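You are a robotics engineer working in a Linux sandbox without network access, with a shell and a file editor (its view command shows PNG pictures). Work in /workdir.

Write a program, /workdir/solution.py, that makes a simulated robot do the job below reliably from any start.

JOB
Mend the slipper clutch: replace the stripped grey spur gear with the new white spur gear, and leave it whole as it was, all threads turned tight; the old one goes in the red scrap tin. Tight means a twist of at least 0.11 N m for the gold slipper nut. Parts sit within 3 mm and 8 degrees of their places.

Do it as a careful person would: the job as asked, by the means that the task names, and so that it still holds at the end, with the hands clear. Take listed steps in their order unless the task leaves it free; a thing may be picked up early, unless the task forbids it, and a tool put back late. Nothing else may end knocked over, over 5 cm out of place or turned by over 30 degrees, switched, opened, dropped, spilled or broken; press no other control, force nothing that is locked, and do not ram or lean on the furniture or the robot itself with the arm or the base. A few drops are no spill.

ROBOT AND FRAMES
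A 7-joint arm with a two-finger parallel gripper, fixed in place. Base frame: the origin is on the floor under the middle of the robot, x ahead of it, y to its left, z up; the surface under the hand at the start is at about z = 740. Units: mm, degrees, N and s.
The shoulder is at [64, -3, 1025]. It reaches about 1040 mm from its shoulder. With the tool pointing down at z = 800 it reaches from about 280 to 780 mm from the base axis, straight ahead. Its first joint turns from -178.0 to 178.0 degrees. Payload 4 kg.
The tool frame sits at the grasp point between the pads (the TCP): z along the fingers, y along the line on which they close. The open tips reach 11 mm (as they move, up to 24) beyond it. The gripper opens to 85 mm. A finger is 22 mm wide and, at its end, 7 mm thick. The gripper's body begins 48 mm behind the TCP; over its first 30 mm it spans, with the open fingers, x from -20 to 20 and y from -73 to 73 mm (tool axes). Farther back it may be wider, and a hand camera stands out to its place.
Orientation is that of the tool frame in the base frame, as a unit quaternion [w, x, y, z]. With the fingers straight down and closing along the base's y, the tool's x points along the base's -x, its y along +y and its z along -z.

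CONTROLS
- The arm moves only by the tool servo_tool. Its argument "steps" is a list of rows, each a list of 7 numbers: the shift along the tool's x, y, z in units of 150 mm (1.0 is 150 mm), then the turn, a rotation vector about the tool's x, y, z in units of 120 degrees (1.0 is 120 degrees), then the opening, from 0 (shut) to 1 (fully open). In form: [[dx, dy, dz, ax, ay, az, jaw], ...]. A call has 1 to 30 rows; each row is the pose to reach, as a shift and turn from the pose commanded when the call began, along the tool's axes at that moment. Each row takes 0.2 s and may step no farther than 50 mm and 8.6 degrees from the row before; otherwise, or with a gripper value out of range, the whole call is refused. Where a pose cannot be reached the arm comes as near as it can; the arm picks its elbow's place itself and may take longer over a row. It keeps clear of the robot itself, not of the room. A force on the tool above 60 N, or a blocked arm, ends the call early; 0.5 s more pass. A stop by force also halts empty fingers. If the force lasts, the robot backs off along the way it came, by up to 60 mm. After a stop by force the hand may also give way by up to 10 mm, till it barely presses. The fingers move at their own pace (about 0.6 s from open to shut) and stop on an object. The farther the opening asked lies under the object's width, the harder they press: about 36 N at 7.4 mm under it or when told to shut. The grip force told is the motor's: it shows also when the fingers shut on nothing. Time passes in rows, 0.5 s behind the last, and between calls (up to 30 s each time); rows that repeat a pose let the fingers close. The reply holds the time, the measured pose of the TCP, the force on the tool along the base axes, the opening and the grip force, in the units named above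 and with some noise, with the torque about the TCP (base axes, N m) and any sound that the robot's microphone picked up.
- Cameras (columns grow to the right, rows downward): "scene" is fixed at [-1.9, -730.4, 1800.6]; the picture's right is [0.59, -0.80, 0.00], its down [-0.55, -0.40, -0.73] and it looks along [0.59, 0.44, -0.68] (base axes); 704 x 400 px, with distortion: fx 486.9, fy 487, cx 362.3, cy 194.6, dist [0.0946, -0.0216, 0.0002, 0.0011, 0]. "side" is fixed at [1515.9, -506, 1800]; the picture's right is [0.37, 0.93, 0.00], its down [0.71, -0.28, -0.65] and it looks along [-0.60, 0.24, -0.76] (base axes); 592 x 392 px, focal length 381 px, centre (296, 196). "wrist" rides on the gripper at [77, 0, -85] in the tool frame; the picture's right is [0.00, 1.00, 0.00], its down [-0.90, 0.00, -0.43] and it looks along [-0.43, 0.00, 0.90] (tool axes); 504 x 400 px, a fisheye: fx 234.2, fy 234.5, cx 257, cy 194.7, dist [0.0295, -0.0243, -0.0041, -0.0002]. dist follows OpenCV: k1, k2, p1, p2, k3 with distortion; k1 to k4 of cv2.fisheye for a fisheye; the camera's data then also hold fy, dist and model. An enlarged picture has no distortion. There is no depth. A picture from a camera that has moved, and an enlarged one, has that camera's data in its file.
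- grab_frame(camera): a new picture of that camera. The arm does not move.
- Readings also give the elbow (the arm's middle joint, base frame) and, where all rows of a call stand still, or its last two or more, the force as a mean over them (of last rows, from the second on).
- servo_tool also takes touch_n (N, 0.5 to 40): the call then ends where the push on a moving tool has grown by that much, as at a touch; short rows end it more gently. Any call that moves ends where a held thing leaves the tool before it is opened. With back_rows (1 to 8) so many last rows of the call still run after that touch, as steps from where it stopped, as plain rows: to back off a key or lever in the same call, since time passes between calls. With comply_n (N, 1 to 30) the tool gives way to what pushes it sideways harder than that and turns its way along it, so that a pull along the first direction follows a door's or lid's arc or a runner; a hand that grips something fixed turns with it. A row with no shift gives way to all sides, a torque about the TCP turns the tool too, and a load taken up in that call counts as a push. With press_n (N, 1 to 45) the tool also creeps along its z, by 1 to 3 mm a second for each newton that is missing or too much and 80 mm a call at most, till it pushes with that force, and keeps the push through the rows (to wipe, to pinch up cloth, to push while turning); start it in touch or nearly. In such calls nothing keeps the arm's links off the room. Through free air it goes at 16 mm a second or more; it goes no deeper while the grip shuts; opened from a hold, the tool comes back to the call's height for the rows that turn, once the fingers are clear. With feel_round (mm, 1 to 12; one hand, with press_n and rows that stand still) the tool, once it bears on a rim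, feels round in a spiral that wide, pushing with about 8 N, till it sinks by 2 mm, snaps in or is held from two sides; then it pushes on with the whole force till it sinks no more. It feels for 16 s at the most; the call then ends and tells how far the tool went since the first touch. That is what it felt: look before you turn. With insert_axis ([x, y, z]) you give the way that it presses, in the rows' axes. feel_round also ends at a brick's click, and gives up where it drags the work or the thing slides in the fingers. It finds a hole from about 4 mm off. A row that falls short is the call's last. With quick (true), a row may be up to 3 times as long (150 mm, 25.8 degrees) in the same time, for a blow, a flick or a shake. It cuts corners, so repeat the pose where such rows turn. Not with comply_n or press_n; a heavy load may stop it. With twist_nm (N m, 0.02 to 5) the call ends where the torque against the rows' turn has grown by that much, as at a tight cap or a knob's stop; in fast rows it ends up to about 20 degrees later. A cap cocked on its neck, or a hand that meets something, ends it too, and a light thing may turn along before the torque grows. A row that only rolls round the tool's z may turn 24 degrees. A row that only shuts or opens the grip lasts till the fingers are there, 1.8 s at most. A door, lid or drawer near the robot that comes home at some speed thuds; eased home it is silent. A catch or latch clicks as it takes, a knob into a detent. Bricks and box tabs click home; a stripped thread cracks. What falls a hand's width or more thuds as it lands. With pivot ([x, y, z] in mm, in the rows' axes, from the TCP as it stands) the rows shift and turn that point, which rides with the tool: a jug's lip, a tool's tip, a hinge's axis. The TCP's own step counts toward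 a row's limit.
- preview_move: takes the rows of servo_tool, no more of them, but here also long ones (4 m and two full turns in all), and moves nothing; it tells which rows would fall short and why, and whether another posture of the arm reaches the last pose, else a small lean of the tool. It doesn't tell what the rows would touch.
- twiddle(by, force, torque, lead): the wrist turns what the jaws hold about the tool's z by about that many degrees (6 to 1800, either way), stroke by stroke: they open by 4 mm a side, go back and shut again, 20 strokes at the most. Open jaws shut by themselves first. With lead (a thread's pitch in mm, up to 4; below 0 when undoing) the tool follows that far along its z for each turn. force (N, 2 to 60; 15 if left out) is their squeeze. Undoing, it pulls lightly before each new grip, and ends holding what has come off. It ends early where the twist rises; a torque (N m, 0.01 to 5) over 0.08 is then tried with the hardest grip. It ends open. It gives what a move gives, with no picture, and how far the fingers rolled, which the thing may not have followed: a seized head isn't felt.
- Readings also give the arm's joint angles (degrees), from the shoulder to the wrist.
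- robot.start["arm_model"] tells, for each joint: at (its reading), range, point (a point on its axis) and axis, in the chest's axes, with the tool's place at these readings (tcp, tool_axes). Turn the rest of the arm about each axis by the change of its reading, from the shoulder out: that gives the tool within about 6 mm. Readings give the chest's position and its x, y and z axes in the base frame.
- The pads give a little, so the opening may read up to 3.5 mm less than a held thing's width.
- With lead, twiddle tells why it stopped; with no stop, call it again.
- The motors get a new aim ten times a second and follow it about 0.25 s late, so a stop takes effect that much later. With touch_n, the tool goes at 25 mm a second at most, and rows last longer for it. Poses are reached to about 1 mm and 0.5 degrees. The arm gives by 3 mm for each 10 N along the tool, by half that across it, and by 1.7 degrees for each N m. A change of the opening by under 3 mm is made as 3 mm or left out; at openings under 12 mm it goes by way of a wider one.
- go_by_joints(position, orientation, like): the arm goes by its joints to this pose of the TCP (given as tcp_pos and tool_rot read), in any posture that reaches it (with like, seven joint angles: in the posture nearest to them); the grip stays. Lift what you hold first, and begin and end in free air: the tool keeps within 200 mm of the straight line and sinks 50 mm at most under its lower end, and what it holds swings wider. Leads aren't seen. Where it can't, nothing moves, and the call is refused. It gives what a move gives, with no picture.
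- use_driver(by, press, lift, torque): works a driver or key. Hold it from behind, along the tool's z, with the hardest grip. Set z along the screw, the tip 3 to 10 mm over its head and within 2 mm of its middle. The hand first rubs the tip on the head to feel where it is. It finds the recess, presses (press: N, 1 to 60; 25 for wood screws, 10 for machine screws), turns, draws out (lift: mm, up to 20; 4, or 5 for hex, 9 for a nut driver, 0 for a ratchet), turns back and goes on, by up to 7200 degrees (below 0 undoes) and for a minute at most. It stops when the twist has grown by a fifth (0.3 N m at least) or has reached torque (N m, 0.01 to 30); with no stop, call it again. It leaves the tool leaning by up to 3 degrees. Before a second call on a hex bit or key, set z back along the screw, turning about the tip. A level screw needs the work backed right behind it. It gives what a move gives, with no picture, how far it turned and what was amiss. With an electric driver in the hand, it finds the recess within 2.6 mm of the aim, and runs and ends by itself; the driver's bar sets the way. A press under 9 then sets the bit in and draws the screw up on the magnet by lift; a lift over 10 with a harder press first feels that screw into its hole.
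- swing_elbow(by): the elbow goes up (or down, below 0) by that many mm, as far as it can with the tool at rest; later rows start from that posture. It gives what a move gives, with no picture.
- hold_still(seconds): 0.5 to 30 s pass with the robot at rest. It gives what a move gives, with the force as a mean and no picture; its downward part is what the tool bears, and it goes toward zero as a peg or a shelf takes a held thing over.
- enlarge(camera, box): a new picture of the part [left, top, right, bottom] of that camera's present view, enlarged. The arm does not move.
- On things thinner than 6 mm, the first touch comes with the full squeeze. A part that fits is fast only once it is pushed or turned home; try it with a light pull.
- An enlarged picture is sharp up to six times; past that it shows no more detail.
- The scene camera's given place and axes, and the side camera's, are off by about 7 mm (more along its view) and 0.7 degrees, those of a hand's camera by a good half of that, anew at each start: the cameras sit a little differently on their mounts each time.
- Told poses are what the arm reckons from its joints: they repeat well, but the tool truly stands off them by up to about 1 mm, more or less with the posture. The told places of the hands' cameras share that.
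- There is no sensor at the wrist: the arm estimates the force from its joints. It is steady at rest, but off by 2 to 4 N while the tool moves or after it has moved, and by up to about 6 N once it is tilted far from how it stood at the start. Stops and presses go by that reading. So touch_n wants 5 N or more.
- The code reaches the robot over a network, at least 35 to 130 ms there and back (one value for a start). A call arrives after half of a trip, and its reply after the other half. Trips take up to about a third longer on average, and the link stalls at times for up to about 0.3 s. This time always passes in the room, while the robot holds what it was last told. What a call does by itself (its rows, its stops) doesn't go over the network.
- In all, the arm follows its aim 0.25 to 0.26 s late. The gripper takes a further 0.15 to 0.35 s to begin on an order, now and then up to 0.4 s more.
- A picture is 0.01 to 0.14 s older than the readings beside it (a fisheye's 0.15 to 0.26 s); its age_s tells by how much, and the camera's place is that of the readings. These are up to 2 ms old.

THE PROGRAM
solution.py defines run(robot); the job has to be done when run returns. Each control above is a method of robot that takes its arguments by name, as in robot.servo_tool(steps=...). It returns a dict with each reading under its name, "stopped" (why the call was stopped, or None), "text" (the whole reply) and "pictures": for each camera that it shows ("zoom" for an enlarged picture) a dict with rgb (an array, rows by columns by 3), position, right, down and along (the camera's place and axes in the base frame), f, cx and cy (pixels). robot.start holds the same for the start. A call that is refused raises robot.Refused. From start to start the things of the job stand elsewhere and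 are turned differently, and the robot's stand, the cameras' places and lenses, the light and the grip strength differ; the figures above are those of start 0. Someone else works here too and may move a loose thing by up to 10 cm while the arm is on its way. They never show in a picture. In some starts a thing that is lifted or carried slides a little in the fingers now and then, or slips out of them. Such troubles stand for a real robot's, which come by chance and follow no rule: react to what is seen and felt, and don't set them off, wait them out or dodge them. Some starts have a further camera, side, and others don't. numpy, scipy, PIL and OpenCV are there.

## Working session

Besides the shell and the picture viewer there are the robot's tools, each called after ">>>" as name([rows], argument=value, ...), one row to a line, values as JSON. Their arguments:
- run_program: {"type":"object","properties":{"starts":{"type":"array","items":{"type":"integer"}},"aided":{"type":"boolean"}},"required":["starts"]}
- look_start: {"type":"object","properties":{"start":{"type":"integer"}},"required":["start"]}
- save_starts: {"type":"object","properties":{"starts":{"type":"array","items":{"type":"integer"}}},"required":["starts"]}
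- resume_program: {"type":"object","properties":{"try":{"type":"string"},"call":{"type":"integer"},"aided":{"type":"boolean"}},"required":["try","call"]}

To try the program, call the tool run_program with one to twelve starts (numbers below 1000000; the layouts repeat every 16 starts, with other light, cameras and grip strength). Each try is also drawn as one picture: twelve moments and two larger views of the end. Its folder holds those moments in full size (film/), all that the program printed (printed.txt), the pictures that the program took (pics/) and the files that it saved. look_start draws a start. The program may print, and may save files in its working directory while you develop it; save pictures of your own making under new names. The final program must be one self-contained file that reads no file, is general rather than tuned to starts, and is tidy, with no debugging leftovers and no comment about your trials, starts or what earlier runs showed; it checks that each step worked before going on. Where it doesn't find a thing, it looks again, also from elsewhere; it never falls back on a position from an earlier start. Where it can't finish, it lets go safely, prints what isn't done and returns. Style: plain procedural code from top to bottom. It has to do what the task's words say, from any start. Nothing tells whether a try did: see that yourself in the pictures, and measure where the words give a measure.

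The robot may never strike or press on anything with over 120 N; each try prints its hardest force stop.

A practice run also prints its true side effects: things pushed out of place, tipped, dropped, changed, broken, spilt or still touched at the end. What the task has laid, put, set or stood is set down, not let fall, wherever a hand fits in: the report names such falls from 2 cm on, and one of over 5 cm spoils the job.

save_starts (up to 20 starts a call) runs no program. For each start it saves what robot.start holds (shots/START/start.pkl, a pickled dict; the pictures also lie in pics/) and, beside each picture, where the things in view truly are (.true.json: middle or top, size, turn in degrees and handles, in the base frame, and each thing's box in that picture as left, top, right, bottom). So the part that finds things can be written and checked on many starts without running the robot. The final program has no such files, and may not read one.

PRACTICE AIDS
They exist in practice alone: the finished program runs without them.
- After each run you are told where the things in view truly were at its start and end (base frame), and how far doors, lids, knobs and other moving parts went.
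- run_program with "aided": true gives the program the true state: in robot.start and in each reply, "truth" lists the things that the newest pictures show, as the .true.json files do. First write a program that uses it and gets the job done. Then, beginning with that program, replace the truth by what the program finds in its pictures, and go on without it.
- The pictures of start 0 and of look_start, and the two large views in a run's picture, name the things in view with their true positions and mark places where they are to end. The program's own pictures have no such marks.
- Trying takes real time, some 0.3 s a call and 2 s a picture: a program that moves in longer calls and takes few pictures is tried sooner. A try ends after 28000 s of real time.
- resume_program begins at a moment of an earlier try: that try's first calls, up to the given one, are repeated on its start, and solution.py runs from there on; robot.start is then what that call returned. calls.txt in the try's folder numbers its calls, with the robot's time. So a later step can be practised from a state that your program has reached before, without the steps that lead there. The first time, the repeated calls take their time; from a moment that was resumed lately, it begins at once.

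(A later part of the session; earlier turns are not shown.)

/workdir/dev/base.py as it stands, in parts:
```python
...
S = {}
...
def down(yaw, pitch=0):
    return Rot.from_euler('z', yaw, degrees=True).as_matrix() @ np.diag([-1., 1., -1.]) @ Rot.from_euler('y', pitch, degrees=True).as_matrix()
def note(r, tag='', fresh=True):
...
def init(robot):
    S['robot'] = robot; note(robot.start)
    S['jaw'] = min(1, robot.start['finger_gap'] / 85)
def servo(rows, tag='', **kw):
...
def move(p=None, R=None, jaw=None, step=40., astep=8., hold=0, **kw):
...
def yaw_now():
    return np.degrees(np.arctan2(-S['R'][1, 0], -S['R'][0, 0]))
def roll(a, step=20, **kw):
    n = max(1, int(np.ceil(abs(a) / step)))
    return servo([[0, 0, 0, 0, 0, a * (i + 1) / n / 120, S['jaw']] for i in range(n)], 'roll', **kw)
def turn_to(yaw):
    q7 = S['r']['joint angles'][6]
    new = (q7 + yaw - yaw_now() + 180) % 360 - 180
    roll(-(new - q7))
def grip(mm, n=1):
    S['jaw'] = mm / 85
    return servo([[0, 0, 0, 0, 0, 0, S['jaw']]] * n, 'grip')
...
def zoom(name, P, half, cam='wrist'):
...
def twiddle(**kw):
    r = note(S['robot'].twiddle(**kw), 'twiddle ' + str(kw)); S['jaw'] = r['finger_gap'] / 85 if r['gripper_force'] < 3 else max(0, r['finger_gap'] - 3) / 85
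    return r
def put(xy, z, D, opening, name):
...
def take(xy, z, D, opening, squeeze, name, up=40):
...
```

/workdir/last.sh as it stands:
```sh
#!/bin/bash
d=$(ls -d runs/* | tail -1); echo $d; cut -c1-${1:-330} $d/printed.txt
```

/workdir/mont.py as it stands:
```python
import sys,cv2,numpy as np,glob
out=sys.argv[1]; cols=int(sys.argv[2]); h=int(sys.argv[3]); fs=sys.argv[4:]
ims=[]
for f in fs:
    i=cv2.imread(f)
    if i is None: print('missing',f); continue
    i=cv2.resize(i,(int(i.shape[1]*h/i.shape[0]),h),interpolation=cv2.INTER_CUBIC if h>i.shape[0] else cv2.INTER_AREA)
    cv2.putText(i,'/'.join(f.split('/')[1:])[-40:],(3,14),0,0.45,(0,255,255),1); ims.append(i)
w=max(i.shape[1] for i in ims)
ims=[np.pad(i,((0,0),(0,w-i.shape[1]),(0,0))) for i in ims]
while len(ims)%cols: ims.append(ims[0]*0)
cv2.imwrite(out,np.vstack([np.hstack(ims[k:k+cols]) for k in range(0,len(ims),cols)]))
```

```bash
cd /workdir; ./last.sh 420 | sed 's/| moment: [^|]*|//; s/the force on the tool changed.*got//' | head -24; python3 mont.py m.png 5 400 runs/010_start0/{old_down,old_left,new_over,new_grip,new_up,new_above,new_fit,new_fitted,pl_over,nut_above}.png
```

```text
runs/010_start0
>> [374. 495. 930.] time: 312.4 | tcp_pos: [375.0, 495.1, 930.5] | wrist_force: [1.9, -0.1, -0.5]  finger_gap: 44.5 | gripper_force: 16.8 | ypr [179.9, 0.2, 0.1] q7 -39.8
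>> roll time: 314.1 | tcp_pos: [375.4, 495.7, 930.3] | wrist_force: [1.9, -0.8, -0.3]  finger_gap: 44.5 | gripper_force: 17.2 | ypr [-90.2, 0.4, -0.1] q7 18.0
>> [374. 495. 930.] time: 314.9 | tcp_pos: [374.7, 495.4, 930.6] | wrist_force: [2.2, -1.0, -0.2]  finger_gap: 44.5 | gripper_force: 17.2 | ypr [-90.2, 0.4, -0.1] q7 17.8
>> [374. 495. 786.] time: 316.7 | tcp_pos: [373.5, 496.1, 786.6] | wrist_force: [-0.2, 0.6, 0.8]  finger_gap: 44.5 | gripper_force: 16.9 | ypr [-90.2, 0.4, -0.1] q7 14.2
>> [374. 495. 773.] time: 319.8 | tcp_pos: [374.2, 495.5, 777.6] | wrist_force: [0.2, -0.1, 0.7]  finger_gap: 44.5 | gripper_force: 17.0 | stopped in row 13:  | ypr [-90.2, 0.4, -0.1] q7 14.1
  truth [('r gear', [350.0, 385.0, 761.0], 0.0, 0, [758.0, 764.0]), (' plate', [374.0, 497.0, 764.0], 90.0, 1, [761.0, 767.0]), ('spring', [373.0, 497.0, 773.0], 90.0, 1, [767.0, 779.0]), ('er nut', [450.0, 442.0, 755.0], 164.0, 0, [750.0, 760.0]), (' cover', [446.0, 365.0, 775.0], -4.0, 0, [750.0, 800.0]), ('r gear', [374.0, 497.0, 757.0], 90.0, 1, [754.0, 761.0])]
>> grip time: 321.1 | tcp_pos: [373.7, 495.9, 777.6] | wrist_force: [1.4, -1.1, -0.2] | mean force: [1.33, -0.64, 0.02]  finger_gap: 49.6 | gripper_force: 0.0 | ypr [-89.9, 0.1, 0.1] q7 14.1
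>> [374. 495. 816.] time: 322.5 | tcp_pos: [372.8, 496.0, 816.6] | wrist_force: [0.8, 0.7, -0.4]  finger_gap: 49.6 | gripper_force: 0.0 | ypr [-89.8, -0.1, -0.2] q7 15.4
  truth [('r gear', [350.0, 385.0, 761.0], 0.0, 0, [758.0, 764.0]), (' plate', [372.0, 497.0, 763.0], 90.0, 0, [760.0, 766.0]), ('spring', [372.0, 497.0, 772.0], 90.0, 0, [766.0, 778.0]), ('er nut', [450.0, 442.0, 755.0], 164.0, 0, [750.0, 760.0]), (' cover', [446.0, 365.0, 775.0], -4.0, 0, [750.0, 800.0]), ('r gear', [372.0, 497.0, 757.0], 90.0, 0, [754.0, 760.0])]
>> [374. 495. 930.] time: 323.7 | tcp_pos: [373.8, 495.8, 930.1] | wrist_force: [0.7, 1.8, -0.4]  finger_gap: 49.6 | gripper_force: 0.1 | ypr [-89.8, -0.2, 0.3] q7 18.4
>> [350. 385. 930.] time: 325.1 | tcp_pos: [350.1, 384.7, 929.9] | wrist_force: [1.1, 1.5, 2.0]  finger_gap: 49.6 | gripper_force: 0.1 | ypr [-89.8, -0.2, 0.3] q7 20.3
>> roll time: 326.8 | tcp_pos: [349.5, 385.3, 930.7] | wrist_force: [1.5, 0.6, 0.3]  finger_gap: 49.6 | gripper_force: 0.0 | ypr [179.8, 0.1, 0.5] q7 -33.7
>> [350. 385. 930.] time: 328.0 | tcp_pos: [349.6, 385.5, 930.6] | wrist_force: [1.9, 0.5, 0.4]  finger_gap: 58.9 | gripper_force: 0.0 | ypr [179.9, 0.1, 0.5] q7 -33.7
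>> [350. 385. 809.] time: 330.3 | tcp_pos: [350.0, 385.8, 810.2] | wrist_force: [-0.8, -1.2, 1.0]  finger_gap: 58.9 | gripper_force: 0.0 | ypr [-180.0, 0.1, 0.5] q7 -27.5
  truth [('r gear', [350.0, 385.0, 761.0], 0.0, 0, [758.0, 764.0]), (' plate', [372.0, 497.0, 763.0], 90.0, 0, [760.0, 766.0]), ('spring', [372.0, 497.0, 772.0], 90.0, 0, [766.0, 778.0]), ('er nut', [450.0, 442.0, 755.0], 164.0, 0, [750.0, 760.0]), (' cover', [446.0, 365.0, 775.0], -4.0, 0, [750.0, 800.0]), ('r gear', [372.0, 497.0, 757.0], 90.0, 0, [754.0, 760.0])]
>> [350. 385. 779.] time: 332.2 | tcp_pos: [349.7, 385.2, 779.6] | wrist_force: [0.4, 0.0, 2.3]  finger_gap: 58.9 | gripper_force: 0.0 | ypr [180.0, -0.2, 0.0] q7 -25.4
>> grip time: 333.4 | tcp_pos: [349.7, 384.9, 779.7] | wrist_force: [0.3, 0.8, 1.5] | mean force: [0.41, 0.25, 1.92]  finger_gap: 44.8 | gripper_force: 16.9 | ypr [180.0, -0.2, 0.0] q7 -25.4
  truth [('r gear', [350.0, 385.0, 762.0], 0.0, 3, [758.0, 766.0]), (' plate', [372.0, 497.0, 763.0], 90.0, 0, [760.0, 766.0]), ('spring', [372.0, 497.0, 772.0], 90.0, 0, [766.0, 778.0]), ('er nut', [450.0, 442.0, 755.0], 164.0, 0, [750.0, 760.0]), (' cover', [446.0, 365.0, 775.0], -4.0, 0, [750.0, 800.0]), ('r gear', [372.0, 497.0, 757.0], 90.0, 0, [754.0, 760.0])]
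>> [350. 385. 819.] time: 336.7 | tcp_pos: [350.1, 384.1, 818.5] | wrist_force: [0.1, 0.6, -0.1]  finger_gap: 44.8 | gripper_force: 17.5 | ypr [179.9, -0.2, 0.0] q7 -27.7
  truth [('r gear', [350.0, 385.0, 801.0], 0.0, 3, [796.0, 805.0]), (' plate', [372.0, 497.0, 763.0], 90.0, 0, [760.0, 766.0]), ('spring', [372.0, 497.0, 772.0], 90.0, 0, [766.0, 778.0]), ('er nut', [450.0, 442.0, 755.0], 164.0, 0, [750.0, 760.0]), (' cover', [446.0, 365.0, 775.0], -4.0, 0, [750.0, 800.0]), ('r gear', [372.0, 497.0, 757.0], 90.0, 0, [754.0, 760.0])]
>> [350. 385. 930.] time: 338.1 | tcp_pos: [350.4, 384.6, 930.5] | wrist_force: [2.5, 0.3, -0.4]  finger_gap: 44.8 | gripper_force: 16.5 | ypr [180.0, -0.2, 0.0] q7 -33.2
>> [562. 433. 930.] time: 339.9 | tcp_pos: [561.9, 433.7, 929.5] | wrist_force: [1.4, -0.4, -1.9]  finger_gap: 44.8 | gripper_force: 17.0 | ypr [-179.9, -0.1, 0.1] q7 -29.9
>> [562. 433. 883.] time: 340.9 | tcp_pos: [561.7, 433.1, 882.9] | wrist_force: [1.7, -1.0, 2.0]  finger_gap: 44.8 | gripper_force: 17.2 | ypr [-179.9, -0.0, 0.1] q7 -28.4
```

View /workdir/m.png

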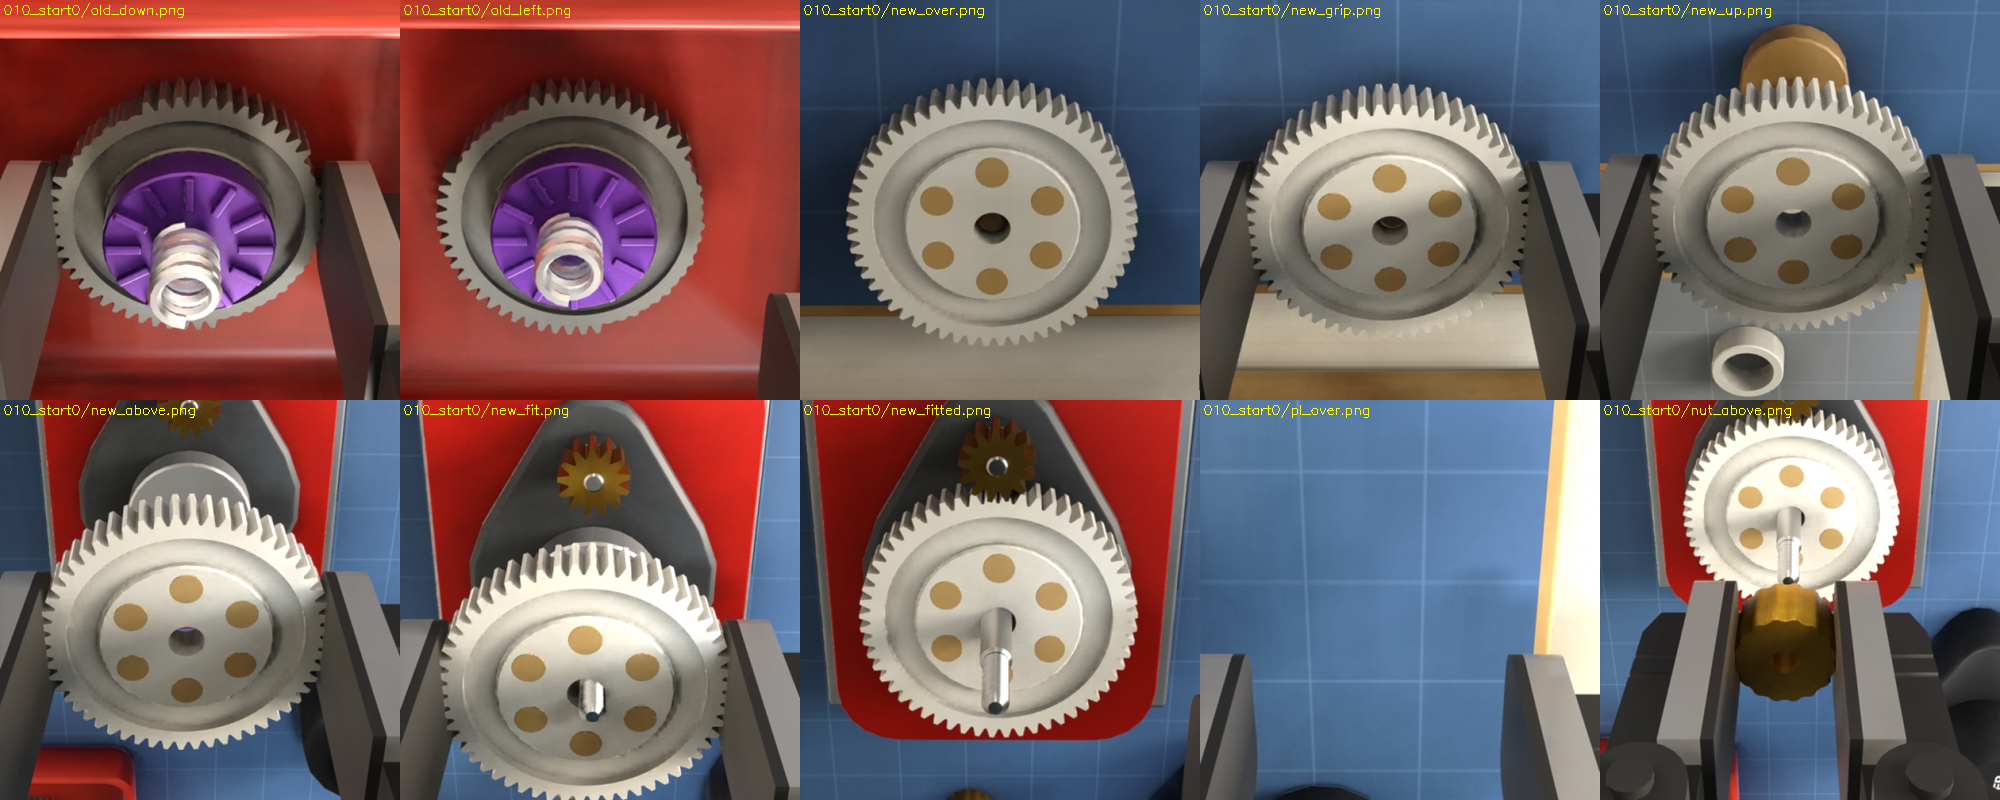

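```bash
cd /workdir; cat > dev/e1.py <<'E'
def fit(xy, z, D, opening, name):
    move([*xy, 920], D)
    move([*xy, z + 34], D, step=25)
    zoom(name + '_above', [*xy, z+10], 60)
    for i in range(4):
        move([*xy, z - 3], D, step=2, touch_n=14)
        if S['p'][2] < z + 2: break
    zoom(name + '_fit', [*xy, z-20], 60)
    grip(opening)
    move([*xy, z + 40], D, step=10)
    zoom(name + '_fitted', [*xy, z-20], 50)
def run(robot):
    init(robot); S['verbose']=1
    turn_to(180); D = down(180); A = [562, 433]
    take(A, 872, D, 55, 0, 'cov', up=55)
    put([440, 365], 804, D, 50, 'cov')
    move([562, 433, 930], D, jaw=30)
    move([562, 433, 877.5], D, step=10)
    for i in range(3):
        r = twiddle(by=-1800, lead=-0.8, force=30)
        if r['gripper_force'] > 3: break
    S['jaw'] = 0
    move([562, 433, 930])
    turn_to(180)
    put([450, 440], 775, D, 30, 'nut')
    take(A, 867, D, 25, 0, 'spr')
    put([450, 500], 777, D, 25, 'spr')
    take(A, 859, D, 40, 0, 'pl')
    put([620, 340], 775, D, 36, 'pl')
    take(A, 849, D, 58, 0, 'old')
    move([374, 495, 930], D)
    turn_to(270)
    put([374, 495], 776, down(270), 50, 'old')
    move([350, 385, 930])
    turn_to(180)
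    take([350, 385], 779, D, 58, 0, 'new')
    fit(A, 849, D, 52, 'new')
    take([620, 340], 775.5, D, 34, 0, 'pl2')
    fit(A, 859, D, 35, 'pl2')
    take([450, 500], 777, D, 25, 0, 'spr2')
    fit(A, 867, D, 20, 'spr2')
    take([450, 440], 775.5, D, 30, 0, 'nut2')
    move([*A, 895], D)
    zoom('nut_above', [*A, 865], 60)
    move([*A, 878], D, step=1, touch_n=5)
    zoom('nut_on', [*A, 865], 60)
    for i in range(10):
        r = twiddle(by=360, lead=0.8, force=30, torque=0.16)
        zoom('tight%d' % i, [*A, 855], 60)
        if r['stopped']: break
    move([*A, 930])
    turn_to(180)
    take([440, 365], 804, D, 50, 0, 'cov2')
    move([*A, 930], D)
    move([*A, 885], D, step=5, touch_n=8)
    move([*A, 865], D, step=1, touch_n=25)
    zoom('cov_on', [*A, 850], 90)
    grip(50)
    move([*A, 930], D)
    zoom('end', [*A, 850], 60)
E
cat dev/base.py dev/e1.py > solution.py
```

```text
(no output)
```

>>> run_program(starts=[0], aided=true)

```text
start 0: the program ran to its end; ended at 623 s after 185 calls; force stops 0; side effects: none; picture: runs/011_start0/film.png
truly, at the start (base frame, mm): new white spur gear middle [350.0, 385.0, 761.0], turned 0.0 degrees; black gear cover middle [569.0, 433.0, 843.0], turned 0.0 degrees; red scrap tin top [374.0, 495.0, 754.0], turned 0.0 degrees; white spring divider middle [262.0, 398.0, 753.0], turned 0.0 degrees; short blue spring middle [209.0, 398.0, 758.0], turned 0.0 degrees; gold spring cup middle [262.0, 458.0, 754.0], turned 0.0 degrees; long red spring middle [209.0, 458.0, 765.0], turned 0.0 degrees; red scrap tin middle [374.0, 495.0, 759.0], turned 0.0 degrees; gold shock body middle [155.0, 455.0, 767.0], turned 0.0 degrees; black rod end middle [235.0, 516.0, 761.0], turned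 0.0 degrees; test gearbox middle [562.0, 433.0, 804.0], turned 0.0 degrees; blue parts board middle [562.0, 433.0, 751.0], turned 0.0 degrees; shock stand middle [52.0, 458.0, 767.0], turned 0.0 degrees; grey parts board middle [52.0, 458.0, 753.0], turned 0.0 degrees
truly, at the end (base frame, mm): new white spur gear middle [562.0, 434.0, 831.0], turned 0.0 degrees; black gear cover middle [568.0, 434.0, 844.0], turned 0.0 degrees; stripped grey spur gear middle [374.0, 497.0, 757.0], turned 90.0 degrees; red scrap tin top [374.0, 495.0, 754.0], turned 0.0 degrees; test gearbox middle [562.0, 433.0, 804.0], turned 0.0 degrees; blue parts board middle [562.0, 433.0, 751.0], turned 0.0 degrees; red scrap tin middle [374.0, 495.0, 759.0], turned 0.0 degrees; slipper clutch leaflet middle [533.0, 715.0, 873.0], turned -3.0 degrees; gold spring cup middle [262.0, 458.0, 754.0], turned 0.0 degrees; white spring divider middle [262.0, 398.0, 753.0], turned 0.0 degrees; black rod end middle [235.0, 516.0, 761.0], turned 0.0 degrees; long red spring middle [209.0, 458.0, 765.0], turned 0.0 degrees; short blue spring middle [209.0, 398.0, 758.0], turned 0.0 degrees; gold shock body middle [155.0, 455.0, 767.0], turned 0.0 degrees
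28.0, 834.0]), (' cover', [446.0, 366.0, 775.0], 0.0, 0, [750.0, 800.0])]
>> [440. 365. 804.] time: 604.2 | tcp_pos: [440.1, 365.5, 803.7] | wrist_force: [0.6, -0.1, -1.2] | moment: [-0.02, 0.23, 0.1] | finger_gap: 50.4 | gripper_force: 0.1 | ypr [179.8, 0.0, 0.3] q7 -43.5
>> grip time: 605.8 | tcp_pos: [440.1, 365.4, 804.2] | wrist_force: [0.7, -0.1, -0.2] | mean force: [0.67, -0.15, -0.62] | moment: [-0.1, 0.26, 0.09] | finger_gap: 32.8 | gripper_force: 35.7 | ypr [179.8, 0.1, 0.3] q7 -43.5
  truth [('r gear', [562.0, 434.0, 831.0], 0.0, 0, [828.0, 834.0]), (' cover', [446.0, 366.0, 775.0], 0.0, 0, [750.0, 800.0])]
>> [440. 365. 844.] time: 608.8 | tcp_pos: [440.1, 365.2, 844.7] | wrist_force: [2.0, -1.3, -0.5] | moment: [0.17, 0.27, -0.09] | finger_gap: 32.8 | gripper_force: 35.9 | ypr [179.8, 0.1, 0.2] q7 -43.5
  truth [('r gear', [562.0, 434.0, 831.0], 0.0, 0, [828.0, 834.0]), (' cover', [446.0, 366.0, 815.0], 0.0, 0, [790.0, 840.0])]
>> [440. 365. 930.] time: 610.8 | tcp_pos: [440.0, 364.8, 929.1] | wrist_force: [1.6, 0.3, -0.3] | moment: [0.0, 0.47, -0.03] | finger_gap: 32.8 | gripper_force: 36.1 | ypr [-179.8, -0.1, -0.2] q7 -42.7
>> [562. 433. 930.] time: 612.4 | tcp_pos: [561.9, 432.2, 929.3] | wrist_force: [0.9, 0.8, -0.4] | moment: [-0.16, 0.3, 0.14] | finger_gap: 32.8 | gripper_force: 35.5 | ypr [-179.8, -0.1, -0.2] q7 -39.7
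>> [562. 433. 885.] time: 614.8 | tcp_pos: [561.6, 433.6, 884.2] | wrist_force: [0.9, 1.1, 1.2] | moment: [-0.22, 0.13, 0.02] | finger_gap: 35.2 | gripper_force: 35.7 | ypr [-179.8, -0.1, -0.2] q7 -39.7
>> [562. 433. 865.] time: 619.3 | tcp_pos: [561.9, 433.1, 872.9] | wrist_force: [-1.1, -2.3, 10.3] | moment: [-0.11, 0.38, 0.13] | finger_gap: 35.2 | gripper_force: 36.2 | ypr [179.7, 0.3, 0.2] q7 -40.4
  truth [('r gear', [562.0, 434.0, 831.0], 0.0, 0, [828.0, 834.0]), (' cover', [569.0, 434.0, 844.0], 0.0, 0, [819.0, 869.0]), ('r gear', [374.0, 497.0, 757.0], 90.0, 0, [754.0, 760.0])]
>> grip time: 621.5 | tcp_pos: [561.7, 433.1, 873.2] | wrist_force: [0.5, 0.2, 0.7] | mean force: [0.56, 0.25, 0.84] | moment: [0.04, 0.19, 0.11] | finger_gap: 49.9 | gripper_force: 0.1 | ypr [179.7, 0.2, 0.2] q7 -40.4
>> [562. 433. 930.] time: 622.5 | tcp_pos: [561.8, 433.0, 930.1] | wrist_force: [0.5, -0.5, -0.4] | moment: [-0.02, 0.16, 0.09] | finger_gap: 49.9 | gripper_force: 0.1 | ypr [179.7, 0.2, 0.2] q7 -40.4
  truth [('r gear', [562.0, 434.0, 831.0], 0.0, 0, [828.0, 834.0]), (' cover', [568.0, 434.0, 844.0], 0.0, 0, [819.0, 869.0])]
```

```bash
cd /workdir; ./last.sh 620 | sed 's/the force on the tool changed.*got//; s/| mean force: [^|]*|/|/; s/\.0\b//g; s/| ypr.*//' | grep -E "twiddle|stopped|heard|846|856|864"
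```

```text
>> [562. 433. 927.] time: 13.2 | tcp_pos: [562.2, 432.8, 927.7] | wrist_force: [1.3, -0.8, -1.2] | moment: [0.01, 0.44, -0.16] | finger_gap: 35.2 | gripper_force: 35.7 | heard: pop 
>> [440. 365. 801.] time: 20.2 | tcp_pos: [440.1, 364.9, 805.2] | wrist_force: [1, 1.2, 1.2] | moment: [-0.29, 0.3, 0.05] | finger_gap: 35.2 | gripper_force: 36 | stopped in row 13:  
>> twiddle {'by': -1800, 'lead': -0.8, 'force': 30} time: 104.7 | tcp_pos: [562.7, 431.8, 879] | wrist_force: [2, 0.2, 1.7] | moment: [-0.11, 0.43, -0.02] | finger_gap: 25.9 | gripper_force: 0 | fingers rolled: -900 | strokes: 6 
>> twiddle {'by': -1800, 'lead': -0.8, 'force': 30} time: 173.9 | tcp_pos: [562.3, 431.8, 880] | wrist_force: [1.8, 0.4, 1.7] | moment: [-0.11, 0.47, -0.06] | finger_gap: 25.6 | gripper_force: 0.2 | fingers rolled: -750 | strokes: 5 
>> twiddle {'by': -1800, 'lead': -0.8, 'force': 30} time: 224.5 | tcp_pos: [562.3, 432.1, 886.3] | wrist_force: [0.7, -0.4, -0.8] | moment: [-0.02, 0.17, -0.17] | finger_gap: 16.3 | gripper_force: 35.7 | fingers rolled: -540 | strokes: 4 | stopped: it has come off its thread and is still held 
>> [450. 440. 772.] time: 236.1 | tcp_pos: [450.3, 439.2, 774.7] | wrist_force: [1.1, -0.2, 1.5] | moment: [-0.12, 0.37, 0.11] | finger_gap: 16.3 | gripper_force: 35.4 | stopped in row 13:  
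  truth [('r gear', [350, 385, 761], 0, 0, [758, 764]), (' plate', [562, 433, 837], 0, 0, [834, 840]), ('spring', [562, 433, 846], 0, 0, [840, 852]), ('er nut', [450, 440, 755], 165, 0, [750, 760]), (' cover', [446, 365, 775], 0, 0, [750, 800]), ('r gear', [562, 433, 831], 0, 0, [828, 834])]
  truth [('r gear', [350, 385, 761], 0, 0, [758, 764]), (' plate', [562, 433, 837], 0, 0, [834, 840]), ('spring', [562, 434, 846], 0, 0, [840, 852]), ('er nut', [450, 440, 755], 165, 0, [750, 760]), (' cover', [446, 365, 775], 0, 0, [750, 800]), ('r gear', [562, 433, 831], 0, 0, [828, 834])]
>> [562. 433. 846.] time: 327.5 | tcp_pos: [561.5, 433, 867.7] | wrist_force: [-0.5, -0.4, 0] | moment: [-0.1, 0.06, -0.02] | finger_gap: 44.8 | gripper_force: 35.3 | stopped in row 14:  
>> [562. 433. 846.] time: 330.3 | tcp_pos: [562.2, 432.7, 848.9] | wrist_force: [-2.1, -3.2, 3.5] | moment: [-0.39, 0.37, 0.05] | finger_gap: 44.8 | gripper_force: 35.9 
>> [562. 433. 856.] time: 350.8 | tcp_pos: [563, 432.8, 859.6] | wrist_force: [-0.3, -1.4, 4.4] | moment: [-0.19, 0.14, -0.08] | finger_gap: 26.9 | gripper_force: 35.8 
>> [562. 433. 864.] time: 372.4 | tcp_pos: [562.1, 432.8, 866.7] | wrist_force: [-0.5, -0.8, 5.9] | moment: [-0.21, 0.14, 0.05] | finger_gap: 10.9 | gripper_force: 35.9 
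  truth [('r gear', [562, 433, 831], 0, 0, [828, 835]), (' plate', [562, 433, 837], 0, 0, [834, 841]), ('spring', [562, 434, 846], 1, 0, [840, 852]), ('er nut', [450, 440, 755], 165, 0, [750, 760]), (' cover', [446, 365, 775], 0, 0, [750, 800])]
  truth [('r gear', [562, 433, 831], 0, 0, [828, 834]), (' plate', [562, 433, 837], 0, 0, [834, 840]), ('spring', [561, 433, 846], 1, 0, [840, 852]), ('er nut', [450, 440, 755], 165, 0, [750, 760]), (' cover', [446, 365, 775], 0, 0, [750, 800])]
  truth [('r gear', [562, 433, 831], 0, 0, [828, 834]), (' plate', [562, 433, 837], 0, 0, [834, 840]), ('spring', [561, 433, 846], 1, 0, [840, 852]), ('er nut', [562, 434, 875], 165, 0, [870, 880]), (' cover', [446, 365, 775], 0, 0, [750, 800])]
>> [562. 433. 878.] time: 390.6 | tcp_pos: [562, 432.4, 880.8] | wrist_force: [1, 2.3, 1.8] | moment: [-0.41, 0.22, 0] | finger_gap: 16.3 | gripper_force: 36 | stopped in row 17:  
  truth [('r gear', [562, 433, 831], 0, 0, [828, 834]), (' plate', [562, 433, 837], 0, 0, [834, 840]), ('spring', [561, 433, 846], 1, 0, [840, 852]), ('er nut', [562, 433, 862], 165, 0, [857, 867]), (' cover', [446, 365, 775], 0, 0, [750, 800])]
>> twiddle {'by': 360, 'lead': 0.8, 'force': 30, 'torque': 0.16} time: 422.6 | tcp_pos: [561.6, 432.5, 880.1] | wrist_force: [0.5, -0.9, 0.6] | moment: [0.06, 0.25, 0.03] | finger_gap: 25.6 | gripper_force: 0 | fingers rolled: 360 | strokes: 4 
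  truth [('r gear', [562, 433, 831], 0, 0, [828, 834]), (' plate', [562, 433, 837], 0, 0, [834, 840]), ('spring', [561, 433, 846], 1, 0, [840, 852]), ('er nut', [562, 433, 861], 165, 0, [856, 866]), (' cover', [446, 365, 775], 0, 0, [750, 800])]
>> twiddle {'by': 360, 'lead': 0.8, 'force': 30, 'torque': 0.16} time: 455.2 | tcp_pos: [561.7, 432.2, 879.6] | wrist_force: [-0.4, 1.5, -1.2] | moment: [-0.35, 0.11, 0.06] | finger_gap: 25.6 | gripper_force: 0.1 | fingers rolled: 360 | strokes: 4 
  truth [('r gear', [562, 434, 831], 0, 0, [828, 834]), (' plate', [562, 434, 837], 0, 0, [834, 840]), ('spring', [561, 434, 846], 1, 0, [840, 852]), ('er nut', [562, 433, 860], 165, 0, [855, 865]), (' cover', [446, 365, 775], 0, 0, [750, 800])]
>> twiddle {'by': 360, 'lead': 0.8, 'force': 30, 'torque': 0.16} time: 487.5 | tcp_pos: [561.8, 432.2, 878.7] | wrist_force: [2.2, 1.5, 0.1] | moment: [-0.32, 0.44, -0.03] | finger_gap: 25.6 | gripper_force: 0.1 | fingers rolled: 360 | strokes: 4 
  truth [('r gear', [562, 434, 831], 0, 0, [828, 834]), (' plate', [562, 434, 837], 0, 0, [834, 840]), ('spring', [561, 434, 846], 1, 0, [840, 852]), ('er nut', [562, 433, 859], 165, 0, [854, 864]), (' cover', [446, 366, 775], 0, 0, [750, 800])]
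>> twiddle {'by': 360, 'lead': 0.8, 'force': 30, 'torque': 0.16} time: 519.9 | tcp_pos: [561.1, 433.2, 878] | wrist_force: [3.3, -1.2, -0.8] | moment: [0.03, 0.59, 0.03] | finger_gap: 25.6 | gripper_force: 0 | fingers rolled: 360 | strokes: 4 
  truth [('r gear', [562, 434, 831], 0, 0, [828, 834]), (' plate', [562, 434, 837], 0, 0, [834, 840]), ('spring', [562, 434, 846], 0, 0, [840, 852]), ('er nut', [562, 433, 859], 165, 0, [854, 864]), (' cover', [446, 366, 775], 0, 0, [750, 800])]
>> twiddle {'by': 360, 'lead': 0.8, 'force': 30, 'torque': 0.16} time: 552.2 | tcp_pos: [562.3, 432.4, 877.8] | wrist_force: [1.7, -0.6, -0.5] | moment: [-0.05, 0.43, 0.08] | finger_gap: 25.6 | gripper_force: 0 | fingers rolled: 360 | strokes: 4 
  truth [('r gear', [562, 434, 831], 0, 0, [828, 834]), (' plate', [562, 434, 837], 0, 0, [834, 840]), ('spring', [562, 434, 846], 0, 0, [840, 852]), ('er nut', [562, 433, 858], 165, 0, [853, 863]), (' cover', [446, 366, 775], 0, 0, [750, 800])]
>> twiddle {'by': 360, 'lead': 0.8, 'force': 30, 'torque': 0.16} time: 584.5 | tcp_pos: [562.7, 432.3, 877.7] | wrist_force: [0.3, -0.7, -0.2] | moment: [0.12, 0.11, -0.08] | finger_gap: 25.6 | gripper_force: 0 | fingers rolled: 360 | strokes: 4 
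  truth [('r gear', [562, 434, 831], 0, 0, [828, 834]), (' plate', [562, 434, 837], 0, 0, [834, 840]), ('spring', [562, 434, 846], 0, 0, [840, 852]), ('er nut', [562, 433, 857], 165, 0, [852, 862]), (' cover', [446, 366, 775], 0, 0, [750, 800])]
>> twiddle {'by': 360, 'lead': 0.8, 'force': 30, 'torque': 0.16} time: 597.5 | tcp_pos: [562.4, 432.3, 877.7] | wrist_force: [0.5, 1.3, 0.9] | moment: [-0.2, 0.21, 0.07] | finger_gap: 25.6 | gripper_force: 0 | fingers rolled: 17 | strokes: 2 | stopped: the twist at the wrist rose to the torque asked for 
  truth [('r gear', [562, 434, 831], 0, 0, [828, 834]), (' plate', [562, 434, 837], 0, 0, [834, 840]), ('spring', [562, 434, 846], 0, 0, [840, 852]), ('er nut', [562, 433, 857], 142, 0, [852, 862]), (' cover', [446, 366, 775], 0, 0, [750, 800])]
```

```bash
cd /workdir; grep -n twiddle runs/011_start0/calls.txt | tail -3; cat > dev/e1.py <<'E'
def mz():
    r = note(S['robot'].hold_still(seconds=0.5), fresh=False); return r['moment'][2]
def run(robot):
    init(robot); S['verbose']=1; D = down(180); A = [562, 433]
    zoom('t', [*A, 855], 60)
    for i in range(10):
        r = twiddle(by=360, lead=0.8, force=30, torque=0.16)
        if r['stopped']: break
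    zoom('t', [*A, 855], 60)
    S['verbose']=0
    for a in [2, 3, 4, 5, 6, 8, 8, 8, 10, 10, 12, 12, 15, 15, 20, 20]:
        m0 = mz(); grip(0); m1 = mz(); y0 = yaw_now()
        r = roll(a, step=2); m2 = mz(); y1 = yaw_now()
        r2 = grip(24); m3 = mz()
        t = robot.grab_frame(camera='wrist')['truth']
        print(a, 'yaw', round(y0,1), round(y1,1), 'm', m0, m1, m2, m3, 'held', round(m2-m3,2), r.get('heard'), r2.get('heard'), [(x['centre'], x['yaw']) for x in t if 'nut' in x['name'] or 'gearbox' in x['name']])
    S['verbose']=1
    move([*A, 930])
    turn_to(180)
    take([440, 365], 804, D, 50, 0, 'cov2')
    move([*A, 930], D)
    move([*A, 876], D, step=5, touch_n=8)
    for z in range(875, 862, -1):
        r = move([*A, z], D, step=1, hold=2)
        if r.get('heard'): break
    zoom('cov_on', [*A, 850], 90)
    grip(50)
    move([*A, 930], D)
    zoom('end', [*A, 850], 60)
E
cat dev/base.py dev/e1.py > solution.py
```

```text
162:162 552.2 s twiddle
164:164 584.5 s twiddle
166:166 597.5 s twiddle
```

>>> resume_program(try="runs/011_start0", call=162, aided=true)

```text
start 0: the program ran to its end; ended at 769 s after 163 calls; force stops 0; side effects: none; picture: runs/012_start0/film.png
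truly, at the start (base frame, mm): new white spur gear middle [350.0, 385.0, 761.0], turned 0.0 degrees; black gear cover middle [569.0, 433.0, 843.0], turned 0.0 degrees; red scrap tin top [374.0, 495.0, 754.0], turned 0.0 degrees; white spring divider middle [262.0, 398.0, 753.0], turned 0.0 degrees; short blue spring middle [209.0, 398.0, 758.0], turned 0.0 degrees; gold spring cup middle [262.0, 458.0, 754.0], turned 0.0 degrees; long red spring middle [209.0, 458.0, 765.0], turned 0.0 degrees; red scrap tin middle [374.0, 495.0, 759.0], turned 0.0 degrees; gold shock body middle [155.0, 455.0, 767.0], turned 0.0 degrees; black rod end middle [235.0, 516.0, 761.0], turned 0.0 degrees; test gearbox middle [562.0, 433.0, 804.0], turned 0.0 degrees; blue parts board middle [562.0, 433.0, 751.0], turned 0.0 degrees; shock stand middle [52.0, 458.0, 767.0], turned 0.0 degrees; grey parts board middle [52.0, 458.0, 753.0], turned 0.0 degrees
truly, at the end (base frame, mm): new white spur gear middle [562.0, 434.0, 831.0], turned 0.0 degrees; black gear cover middle [569.0, 434.0, 844.0], turned 0.0 degrees; stripped grey spur gear middle [374.0, 497.0, 757.0], turned 90.0 degrees; red scrap tin top [374.0, 495.0, 754.0], turned 0.0 degrees; test gearbox middle [562.0, 434.0, 804.0], turned 0.0 degrees; blue parts board middle [562.0, 433.0, 751.0], turned 0.0 degrees; red scrap tin middle [374.0, 495.0, 759.0], turned 0.0 degrees; slipper clutch leaflet middle [533.0, 715.0, 873.0], turned -3.0 degrees; gold spring cup middle [262.0, 458.0, 754.0], turned 0.0 degrees; white spring divider middle [262.0, 398.0, 753.0], turned 0.0 degrees; black rod end middle [235.0, 516.0, 761.0], turned 0.0 degrees; long red spring middle [209.0, 458.0, 765.0], turned 0.0 degrees;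 short blue spring middle [209.0, 398.0, 758.0], turned 0.0 degrees; gold shock body middle [155.0, 455.0, 767.0], turned 0.0 degrees
 7.7] | mean force: [0.81, -0.42, 7.81] | moment: [-0.19, 0.55, 0.05] | finger_gap: 35.2 | gripper_force: 36.2 | ypr [-179.9, -0.1, 0.2] q7 -46.3
>> [562. 433. 867.] time: 760.4 | tcp_pos: [562.2, 432.7, 873.6] | wrist_force: [0.5, -0.7, 9.0] | mean force: [0.47, -0.73, 9.1] | moment: [-0.22, 0.56, 0.04] | finger_gap: 35.2 | gripper_force: 35.8 | ypr [-179.9, -0.1, 0.2] q7 -46.3
>> [562. 433. 866.] time: 761.7 | tcp_pos: [562.3, 432.7, 873.5] | wrist_force: [0.2, -1.1, 10.4] | mean force: [0.17, -1.03, 10.36] | moment: [-0.21, 0.58, 0.04] | finger_gap: 35.2 | gripper_force: 35.3 | ypr [-179.9, -0.0, 0.2] q7 -46.3
>> [562. 433. 865.] time: 763.1 | tcp_pos: [562.3, 432.7, 873.5] | wrist_force: [-0.2, -1.3, 11.6] | mean force: [-0.19, -1.36, 11.63] | moment: [-0.24, 0.59, 0.04] | finger_gap: 35.2 | gripper_force: 35.1 | ypr [-179.9, -0.0, 0.2] q7 -46.3
>> [562. 433. 864.] time: 764.5 | tcp_pos: [562.3, 432.6, 873.4] | wrist_force: [0.1, -1.5, 12.9] | mean force: [-0.04, -1.46, 13.41] | moment: [-0.13, 0.6, 0.04] | finger_gap: 35.2 | gripper_force: 35.6 | ypr [-179.9, 0.1, -0.1] q7 -46.4
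>> [562. 433. 863.] time: 765.8 | tcp_pos: [562.3, 432.6, 873.4] | wrist_force: [0.0, -1.7, 14.3] | mean force: [-0.05, -1.8, 14.38] | moment: [-0.16, 0.62, 0.05] | finger_gap: 35.2 | gripper_force: 35.7 | ypr [-179.9, 0.1, -0.1] q7 -46.4
  truth [('r gear', [562.0, 434.0, 831.0], 0.0, 0, [828.0, 834.0]), (' plate', [562.0, 434.0, 837.0], 0.0, 0, [834.0, 840.0]), ('spring', [562.0, 434.0, 846.0], -1.0, 0, [840.0, 852.0]), ('er nut', [562.0, 434.0, 857.0], 125.0, 0, [852.0, 862.0]), (' cover', [569.0, 434.0, 844.0], 0.0, 0, [819.0, 869.0]), ('r gear', [374.0, 497.0, 757.0], 90.0, 0, [754.0, 760.0])]
>> grip time: 767.5 | tcp_pos: [562.6, 432.7, 872.9] | wrist_force: [1.9, -0.8, -0.9] | mean force: [1.54, -0.09, -0.17] | moment: [0.16, 0.44, 0.0] | finger_gap: 49.9 | gripper_force: 0.2 | ypr [-179.9, -0.1, -0.0] q7 -46.3
>> [562. 433. 930.] time: 768.5 | tcp_pos: [562.1, 433.1, 930.0] | wrist_force: [-0.2, 1.2, 0.3] | moment: [-0.14, 0.17, 0.1] | finger_gap: 49.9 | gripper_force: 0.0 | ypr [-179.9, 0.0, -0.1] q7 -45.3
  truth [('r gear', [562.0, 434.0, 831.0], 0.0, 0, [828.0, 834.0]), (' plate', [562.0, 434.0, 837.0], 0.0, 0, [834.0, 840.0]), ('spring', [562.0, 434.0, 846.0], -1.0, 0, [840.0, 852.0]), ('er nut', [562.0, 434.0, 857.0], 125.0, 0, [852.0, 862.0]), (' cover', [569.0, 434.0, 844.0], 0.0, 0, [819.0, 869.0]), ('r gear', [374.0, 497.0, 757.0], 90.0, 0, [754.0, 760.0])]
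```

```bash
cd /workdir; ./last.sh 620 | sed 's/the force on the tool changed.*got//; s/\.0\b//g; s/| ypr.*//' | grep -vE "\[440|truth"
```

```text
runs/012_start0
>> twiddle {'by': 360, 'lead': 0.8, 'force': 30, 'torque': 0.16} time: 584.6 | tcp_pos: [562, 432.3, 877] | wrist_force: [-0.6, 0.3, -0.1] | mean force: [-0.62, 0.15, -0.22] | moment: [-0.04, -0.05, -0.08] | finger_gap: 25.6 | gripper_force: 0.2 | fingers rolled: 360 | strokes: 4 
>> twiddle {'by': 360, 'lead': 0.8, 'force': 30, 'torque': 0.16} time: 597.5 | tcp_pos: [561.9, 432.4, 877.1] | wrist_force: [1.3, 0.4, 0.6] | mean force: [1.33, 0.52, 0.56] | moment: [-0.1, 0.34, 0.07] | finger_gap: 25.6 | gripper_force: 0 | fingers rolled: 17 | strokes: 2 | stopped: the twist at the wrist rose to the torque asked for 
2 yaw 156.9 155.3 m 0.07 0.06 0.15 0.1 held 0.05 None None [([562, 433, 857], 142), ([562, 433, 804], 0)]
3 yaw 155.3 152.2 m 0.09 0.07 0.15 0.13 held 0.02 None None [([562, 433, 857], 140), ([562, 433, 804], 0)]
4 yaw 152.3 148.1 m 0.13 0.16 0.21 0.14 held 0.07 None None [([562, 433, 857], 136), ([562, 433, 804], 0)]
5 yaw 148.1 143.2 m 0.14 0.14 0.17 0.11 held 0.06 None None [([562, 433, 857], 133), ([562, 433, 804], 0)]
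6 yaw 143.3 137.3 m 0.11 0.14 0.17 0.09 held 0.08 None None [([562, 433, 857], 130), ([562, 433, 804], 0)]
8 yaw 137.3 129.1 m 0.09 0.14 0.05 -0.01 held 0.06 None None [([562, 433, 857], 129), ([562, 433, 804], 0)]
8 yaw 129.1 121.2 m 0 -0.01 -0.11 -0.1 held -0.01 None None [([562, 433, 857], 129), ([562, 433, 804], 0)]
8 yaw 121.1 113.2 m -0.09 -0.12 -0.04 -0.09 held 0.05 None None [([562, 433, 857], 129), ([562, 433, 804], 0)]
10 yaw 113.2 103.4 m -0.09 -0.09 -0.02 -0.1 held 0.08 None None [([562, 433, 857], 128), ([562, 433, 804], 0)]
10 yaw 102.9 93 m -0.09 -0.05 0.02 0 held 0.02 None None [([562, 433, 857], 128), ([562, 433, 804], 0)]
12 yaw 93 81.2 m -0.01 -0.02 0.02 0 held 0.02 None None [([562, 433, 857], 127), ([562, 433, 804], 0)]
12 yaw 81.2 69.2 m -0.01 0.03 0.16 0.09 held 0.07 None None [([562, 433, 857], 127), ([562, 433, 804], 0)]
15 yaw 69.2 54.3 m 0.09 0.07 0.03 0.08 held -0.05 None None [([562, 433, 857], 126), ([562, 433, 804], 0)]
15 yaw 54.3 39.2 m 0.08 0.04 0.09 0.02 held 0.07 None None [([562, 433, 857], 125), ([562, 433, 804], 0)]
20 yaw 39.2 19.2 m 0.01 0.05 0.02 -0.03 held 0.05 None None [([562, 433, 857], 125), ([562, 433, 804], 0)]
20 yaw 19.3 18.3 m -0.02 0 -0.04 0 held -0.04 None None [([562, 433, 857], 125), ([562, 433, 804], 0)]
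>> [562. 433. 930.] time: 730.9 | tcp_pos: [559.3, 433.9, 885.6] | wrist_force: [0.3, -0.1, -0.9] | moment: [-0.06, 0.22, 0.02] | finger_gap: 23.7 | gripper_force: 0 | out of reach, approached as far as the arm can: row 1 (row 1: joint 7 at its end (1 is at the shoulder); short by 18 mm and 0 degrees) 
>> roll time: 733.8 | tcp_pos: [558.8, 433.7, 885.6] | wrist_force: [2.1, -1.1, -0.3] | moment: [0.22, 0.46, 0.07] | finger_gap: 23.7 | gripper_force: 0.1 
>> [562. 433. 930.] time: 745.3 | tcp_pos: [561.8, 433, 929] | wrist_force: [0.3, -0.7, -0.4] | moment: [-0.06, 0.15, 0.01] | finger_gap: 32.8 | gripper_force: 35.6 
>> [562. 433. 876.] time: 748.1 | tcp_pos: [562.3, 432.5, 876] | wrist_force: [1.4, 0.3, -0.8] | moment: [-0.09, 0.35, 0.05] | finger_gap: 35.2 | gripper_force: 35.3 
>> [562. 433. 875.] time: 749.5 | tcp_pos: [562.1, 432.5, 875.2] | wrist_force: [1.5, 1.3, -0.4] | mean force: [1.52, 1.32, -0.55] | moment: [-0.23, 0.37, 0.04] | finger_gap: 35.2 | gripper_force: 36 
>> [562. 433. 874.] time: 750.8 | tcp_pos: [562.2, 432.8, 874.1] | wrist_force: [1.5, 0.9, -0.5] | mean force: [1.62, 1.03, -0.52] | moment: [-0.17, 0.38, 0.03] | finger_gap: 35.2 | gripper_force: 36 
>> [562. 433. 873.] time: 752.2 | tcp_pos: [562.2, 432.8, 873.6] | wrist_force: [2, 0.8, 1.1] | mean force: [2.04, 0.79, 1.11] | moment: [-0.11, 0.47, 0.06] | finger_gap: 35.2 | gripper_force: 36 
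>> [562. 433. 872.] time: 753.5 | tcp_pos: [562.2, 432.8, 873.6] | wrist_force: [2.1, 0.6, 2.6] | mean force: [1.97, 0.67, 2.42] | moment: [-0.11, 0.5, 0.05] | finger_gap: 35.2 | gripper_force: 35.8 
>> [562. 433. 871.] time: 754.9 | tcp_pos: [562.1, 432.6, 873.6] | wrist_force: [1.9, 0.5, 4] | mean force: [1.79, 0.47, 3.88] | moment: [-0.15, 0.51, 0.05] | finger_gap: 35.2 | gripper_force: 36 
>> [562. 433. 870.] time: 756.3 | tcp_pos: [562.2, 432.7, 873.6] | wrist_force: [1.5, 0.2, 5.2] | mean force: [1.48, 0.18, 5.2] | moment: [-0.17, 0.52, 0.05] | finger_gap: 35.2 | gripper_force: 35.7 
>> [562. 433. 869.] time: 757.6 | tcp_pos: [562.2, 432.7, 873.6] | wrist_force: [1.1, -0.1, 6.5] | mean force: [1.1, -0.16, 6.53] | moment: [-0.19, 0.53, 0.05] | finger_gap: 35.2 | gripper_force: 36 
>> [562. 433. 868.] time: 759 | tcp_pos: [562.2, 432.7, 873.6] | wrist_force: [0.8, -0.5, 7.7] | mean force: [0.81, -0.42, 7.81] | moment: [-0.19, 0.55, 0.05] | finger_gap: 35.2 | gripper_force: 36.2 
>> [562. 433. 867.] time: 760.4 | tcp_pos: [562.2, 432.7, 873.6] | wrist_force: [0.5, -0.7, 9] | mean force: [0.47, -0.73, 9.1] | moment: [-0.22, 0.56, 0.04] | finger_gap: 35.2 | gripper_force: 35.8 
>> [562. 433. 866.] time: 761.7 | tcp_pos: [562.3, 432.7, 873.5] | wrist_force: [0.2, -1.1, 10.4] | mean force: [0.17, -1.03, 10.36] | moment: [-0.21, 0.58, 0.04] | finger_gap: 35.2 | gripper_force: 35.3 
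>> [562. 433. 865.] time: 763.1 | tcp_pos: [562.3, 432.7, 873.5] | wrist_force: [-0.2, -1.3, 11.6] | mean force: [-0.19, -1.36, 11.63] | moment: [-0.24, 0.59, 0.04] | finger_gap: 35.2 | gripper_force: 35.1 
>> [562. 433. 864.] time: 764.5 | tcp_pos: [562.3, 432.6, 873.4] | wrist_force: [0.1, -1.5, 12.9] | mean force: [-0.04, -1.46, 13.41] | moment: [-0.13, 0.6, 0.04] | finger_gap: 35.2 | gripper_force: 35.6 
>> [562. 433. 863.] time: 765.8 | tcp_pos: [562.3, 432.6, 873.4] | wrist_force: [0, -1.7, 14.3] | mean force: [-0.05, -1.8, 14.38] | moment: [-0.16, 0.62, 0.05] | finger_gap: 35.2 | gripper_force: 35.7 
>> grip time: 767.5 | tcp_pos: [562.6, 432.7, 872.9] | wrist_force: [1.9, -0.8, -0.9] | mean force: [1.54, -0.09, -0.17] | moment: [0.16, 0.44, 0] | finger_gap: 49.9 | gripper_force: 0.2 
>> [562. 433. 930.] time: 768.5 | tcp_pos: [562.1, 433.1, 930] | wrist_force: [-0.2, 1.2, 0.3] | moment: [-0.14, 0.17, 0.1] | finger_gap: 49.9 | gripper_force: 0 
```

```bash
cd /workdir; cat > dev/e1.py <<'E'
def nut():
    t = S['robot'].grab_frame(camera='wrist')['truth']
    return [(x['name'], x['centre'], x['yaw']) for x in t if 'nut' in x['name'] or 'gearbox' in x['name'] or 'cover' in x['name']]
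def run(robot):
    init(robot); D = down(180); A = [562, 433]
    r = twiddle(by=330, lead=0.8, force=30, torque=0.09); print(r['stopped'], r['fingers rolled'], nut())
    for tq in [0.05, 0.09, 0.12, 0.16, 0.2, 0.2, 0.25, 0.3, 0.4]:
        t0 = S['r']['time']
        r = twiddle(by=90, lead=0.8, force=30, torque=tq); print(tq, round(r['time'] - t0), r['stopped'], r['fingers rolled'], r['strokes'], r.get('heard'), nut(), round(yaw_now()))
    S['verbose']=0
    turn_to(180)
    move([*A, 930])
    move([440, 365, 930], D, jaw=50)
    move([440, 365, 804], D, step=20); grip(0); move([440, 365, 930], D)
    move([*A, 930], D)
    S['verbose']=1
    move([*A, 876], D, step=5, touch_n=8)
    for f in [10, 15, 20, 25, 30, 35, 40]:
        r = servo([[0,0,0,0,0,0,0]] * 8, str(f), press_n=f); print(nut())
        if r.get('heard'): break
    zoom('cov_on', [*A, 850], 90)
    grip(50)
    move([*A, 930], D)
    zoom('end', [*A, 850], 60)
E
cat dev/base.py dev/e1.py > solution.py
```

```text
(no output)
```

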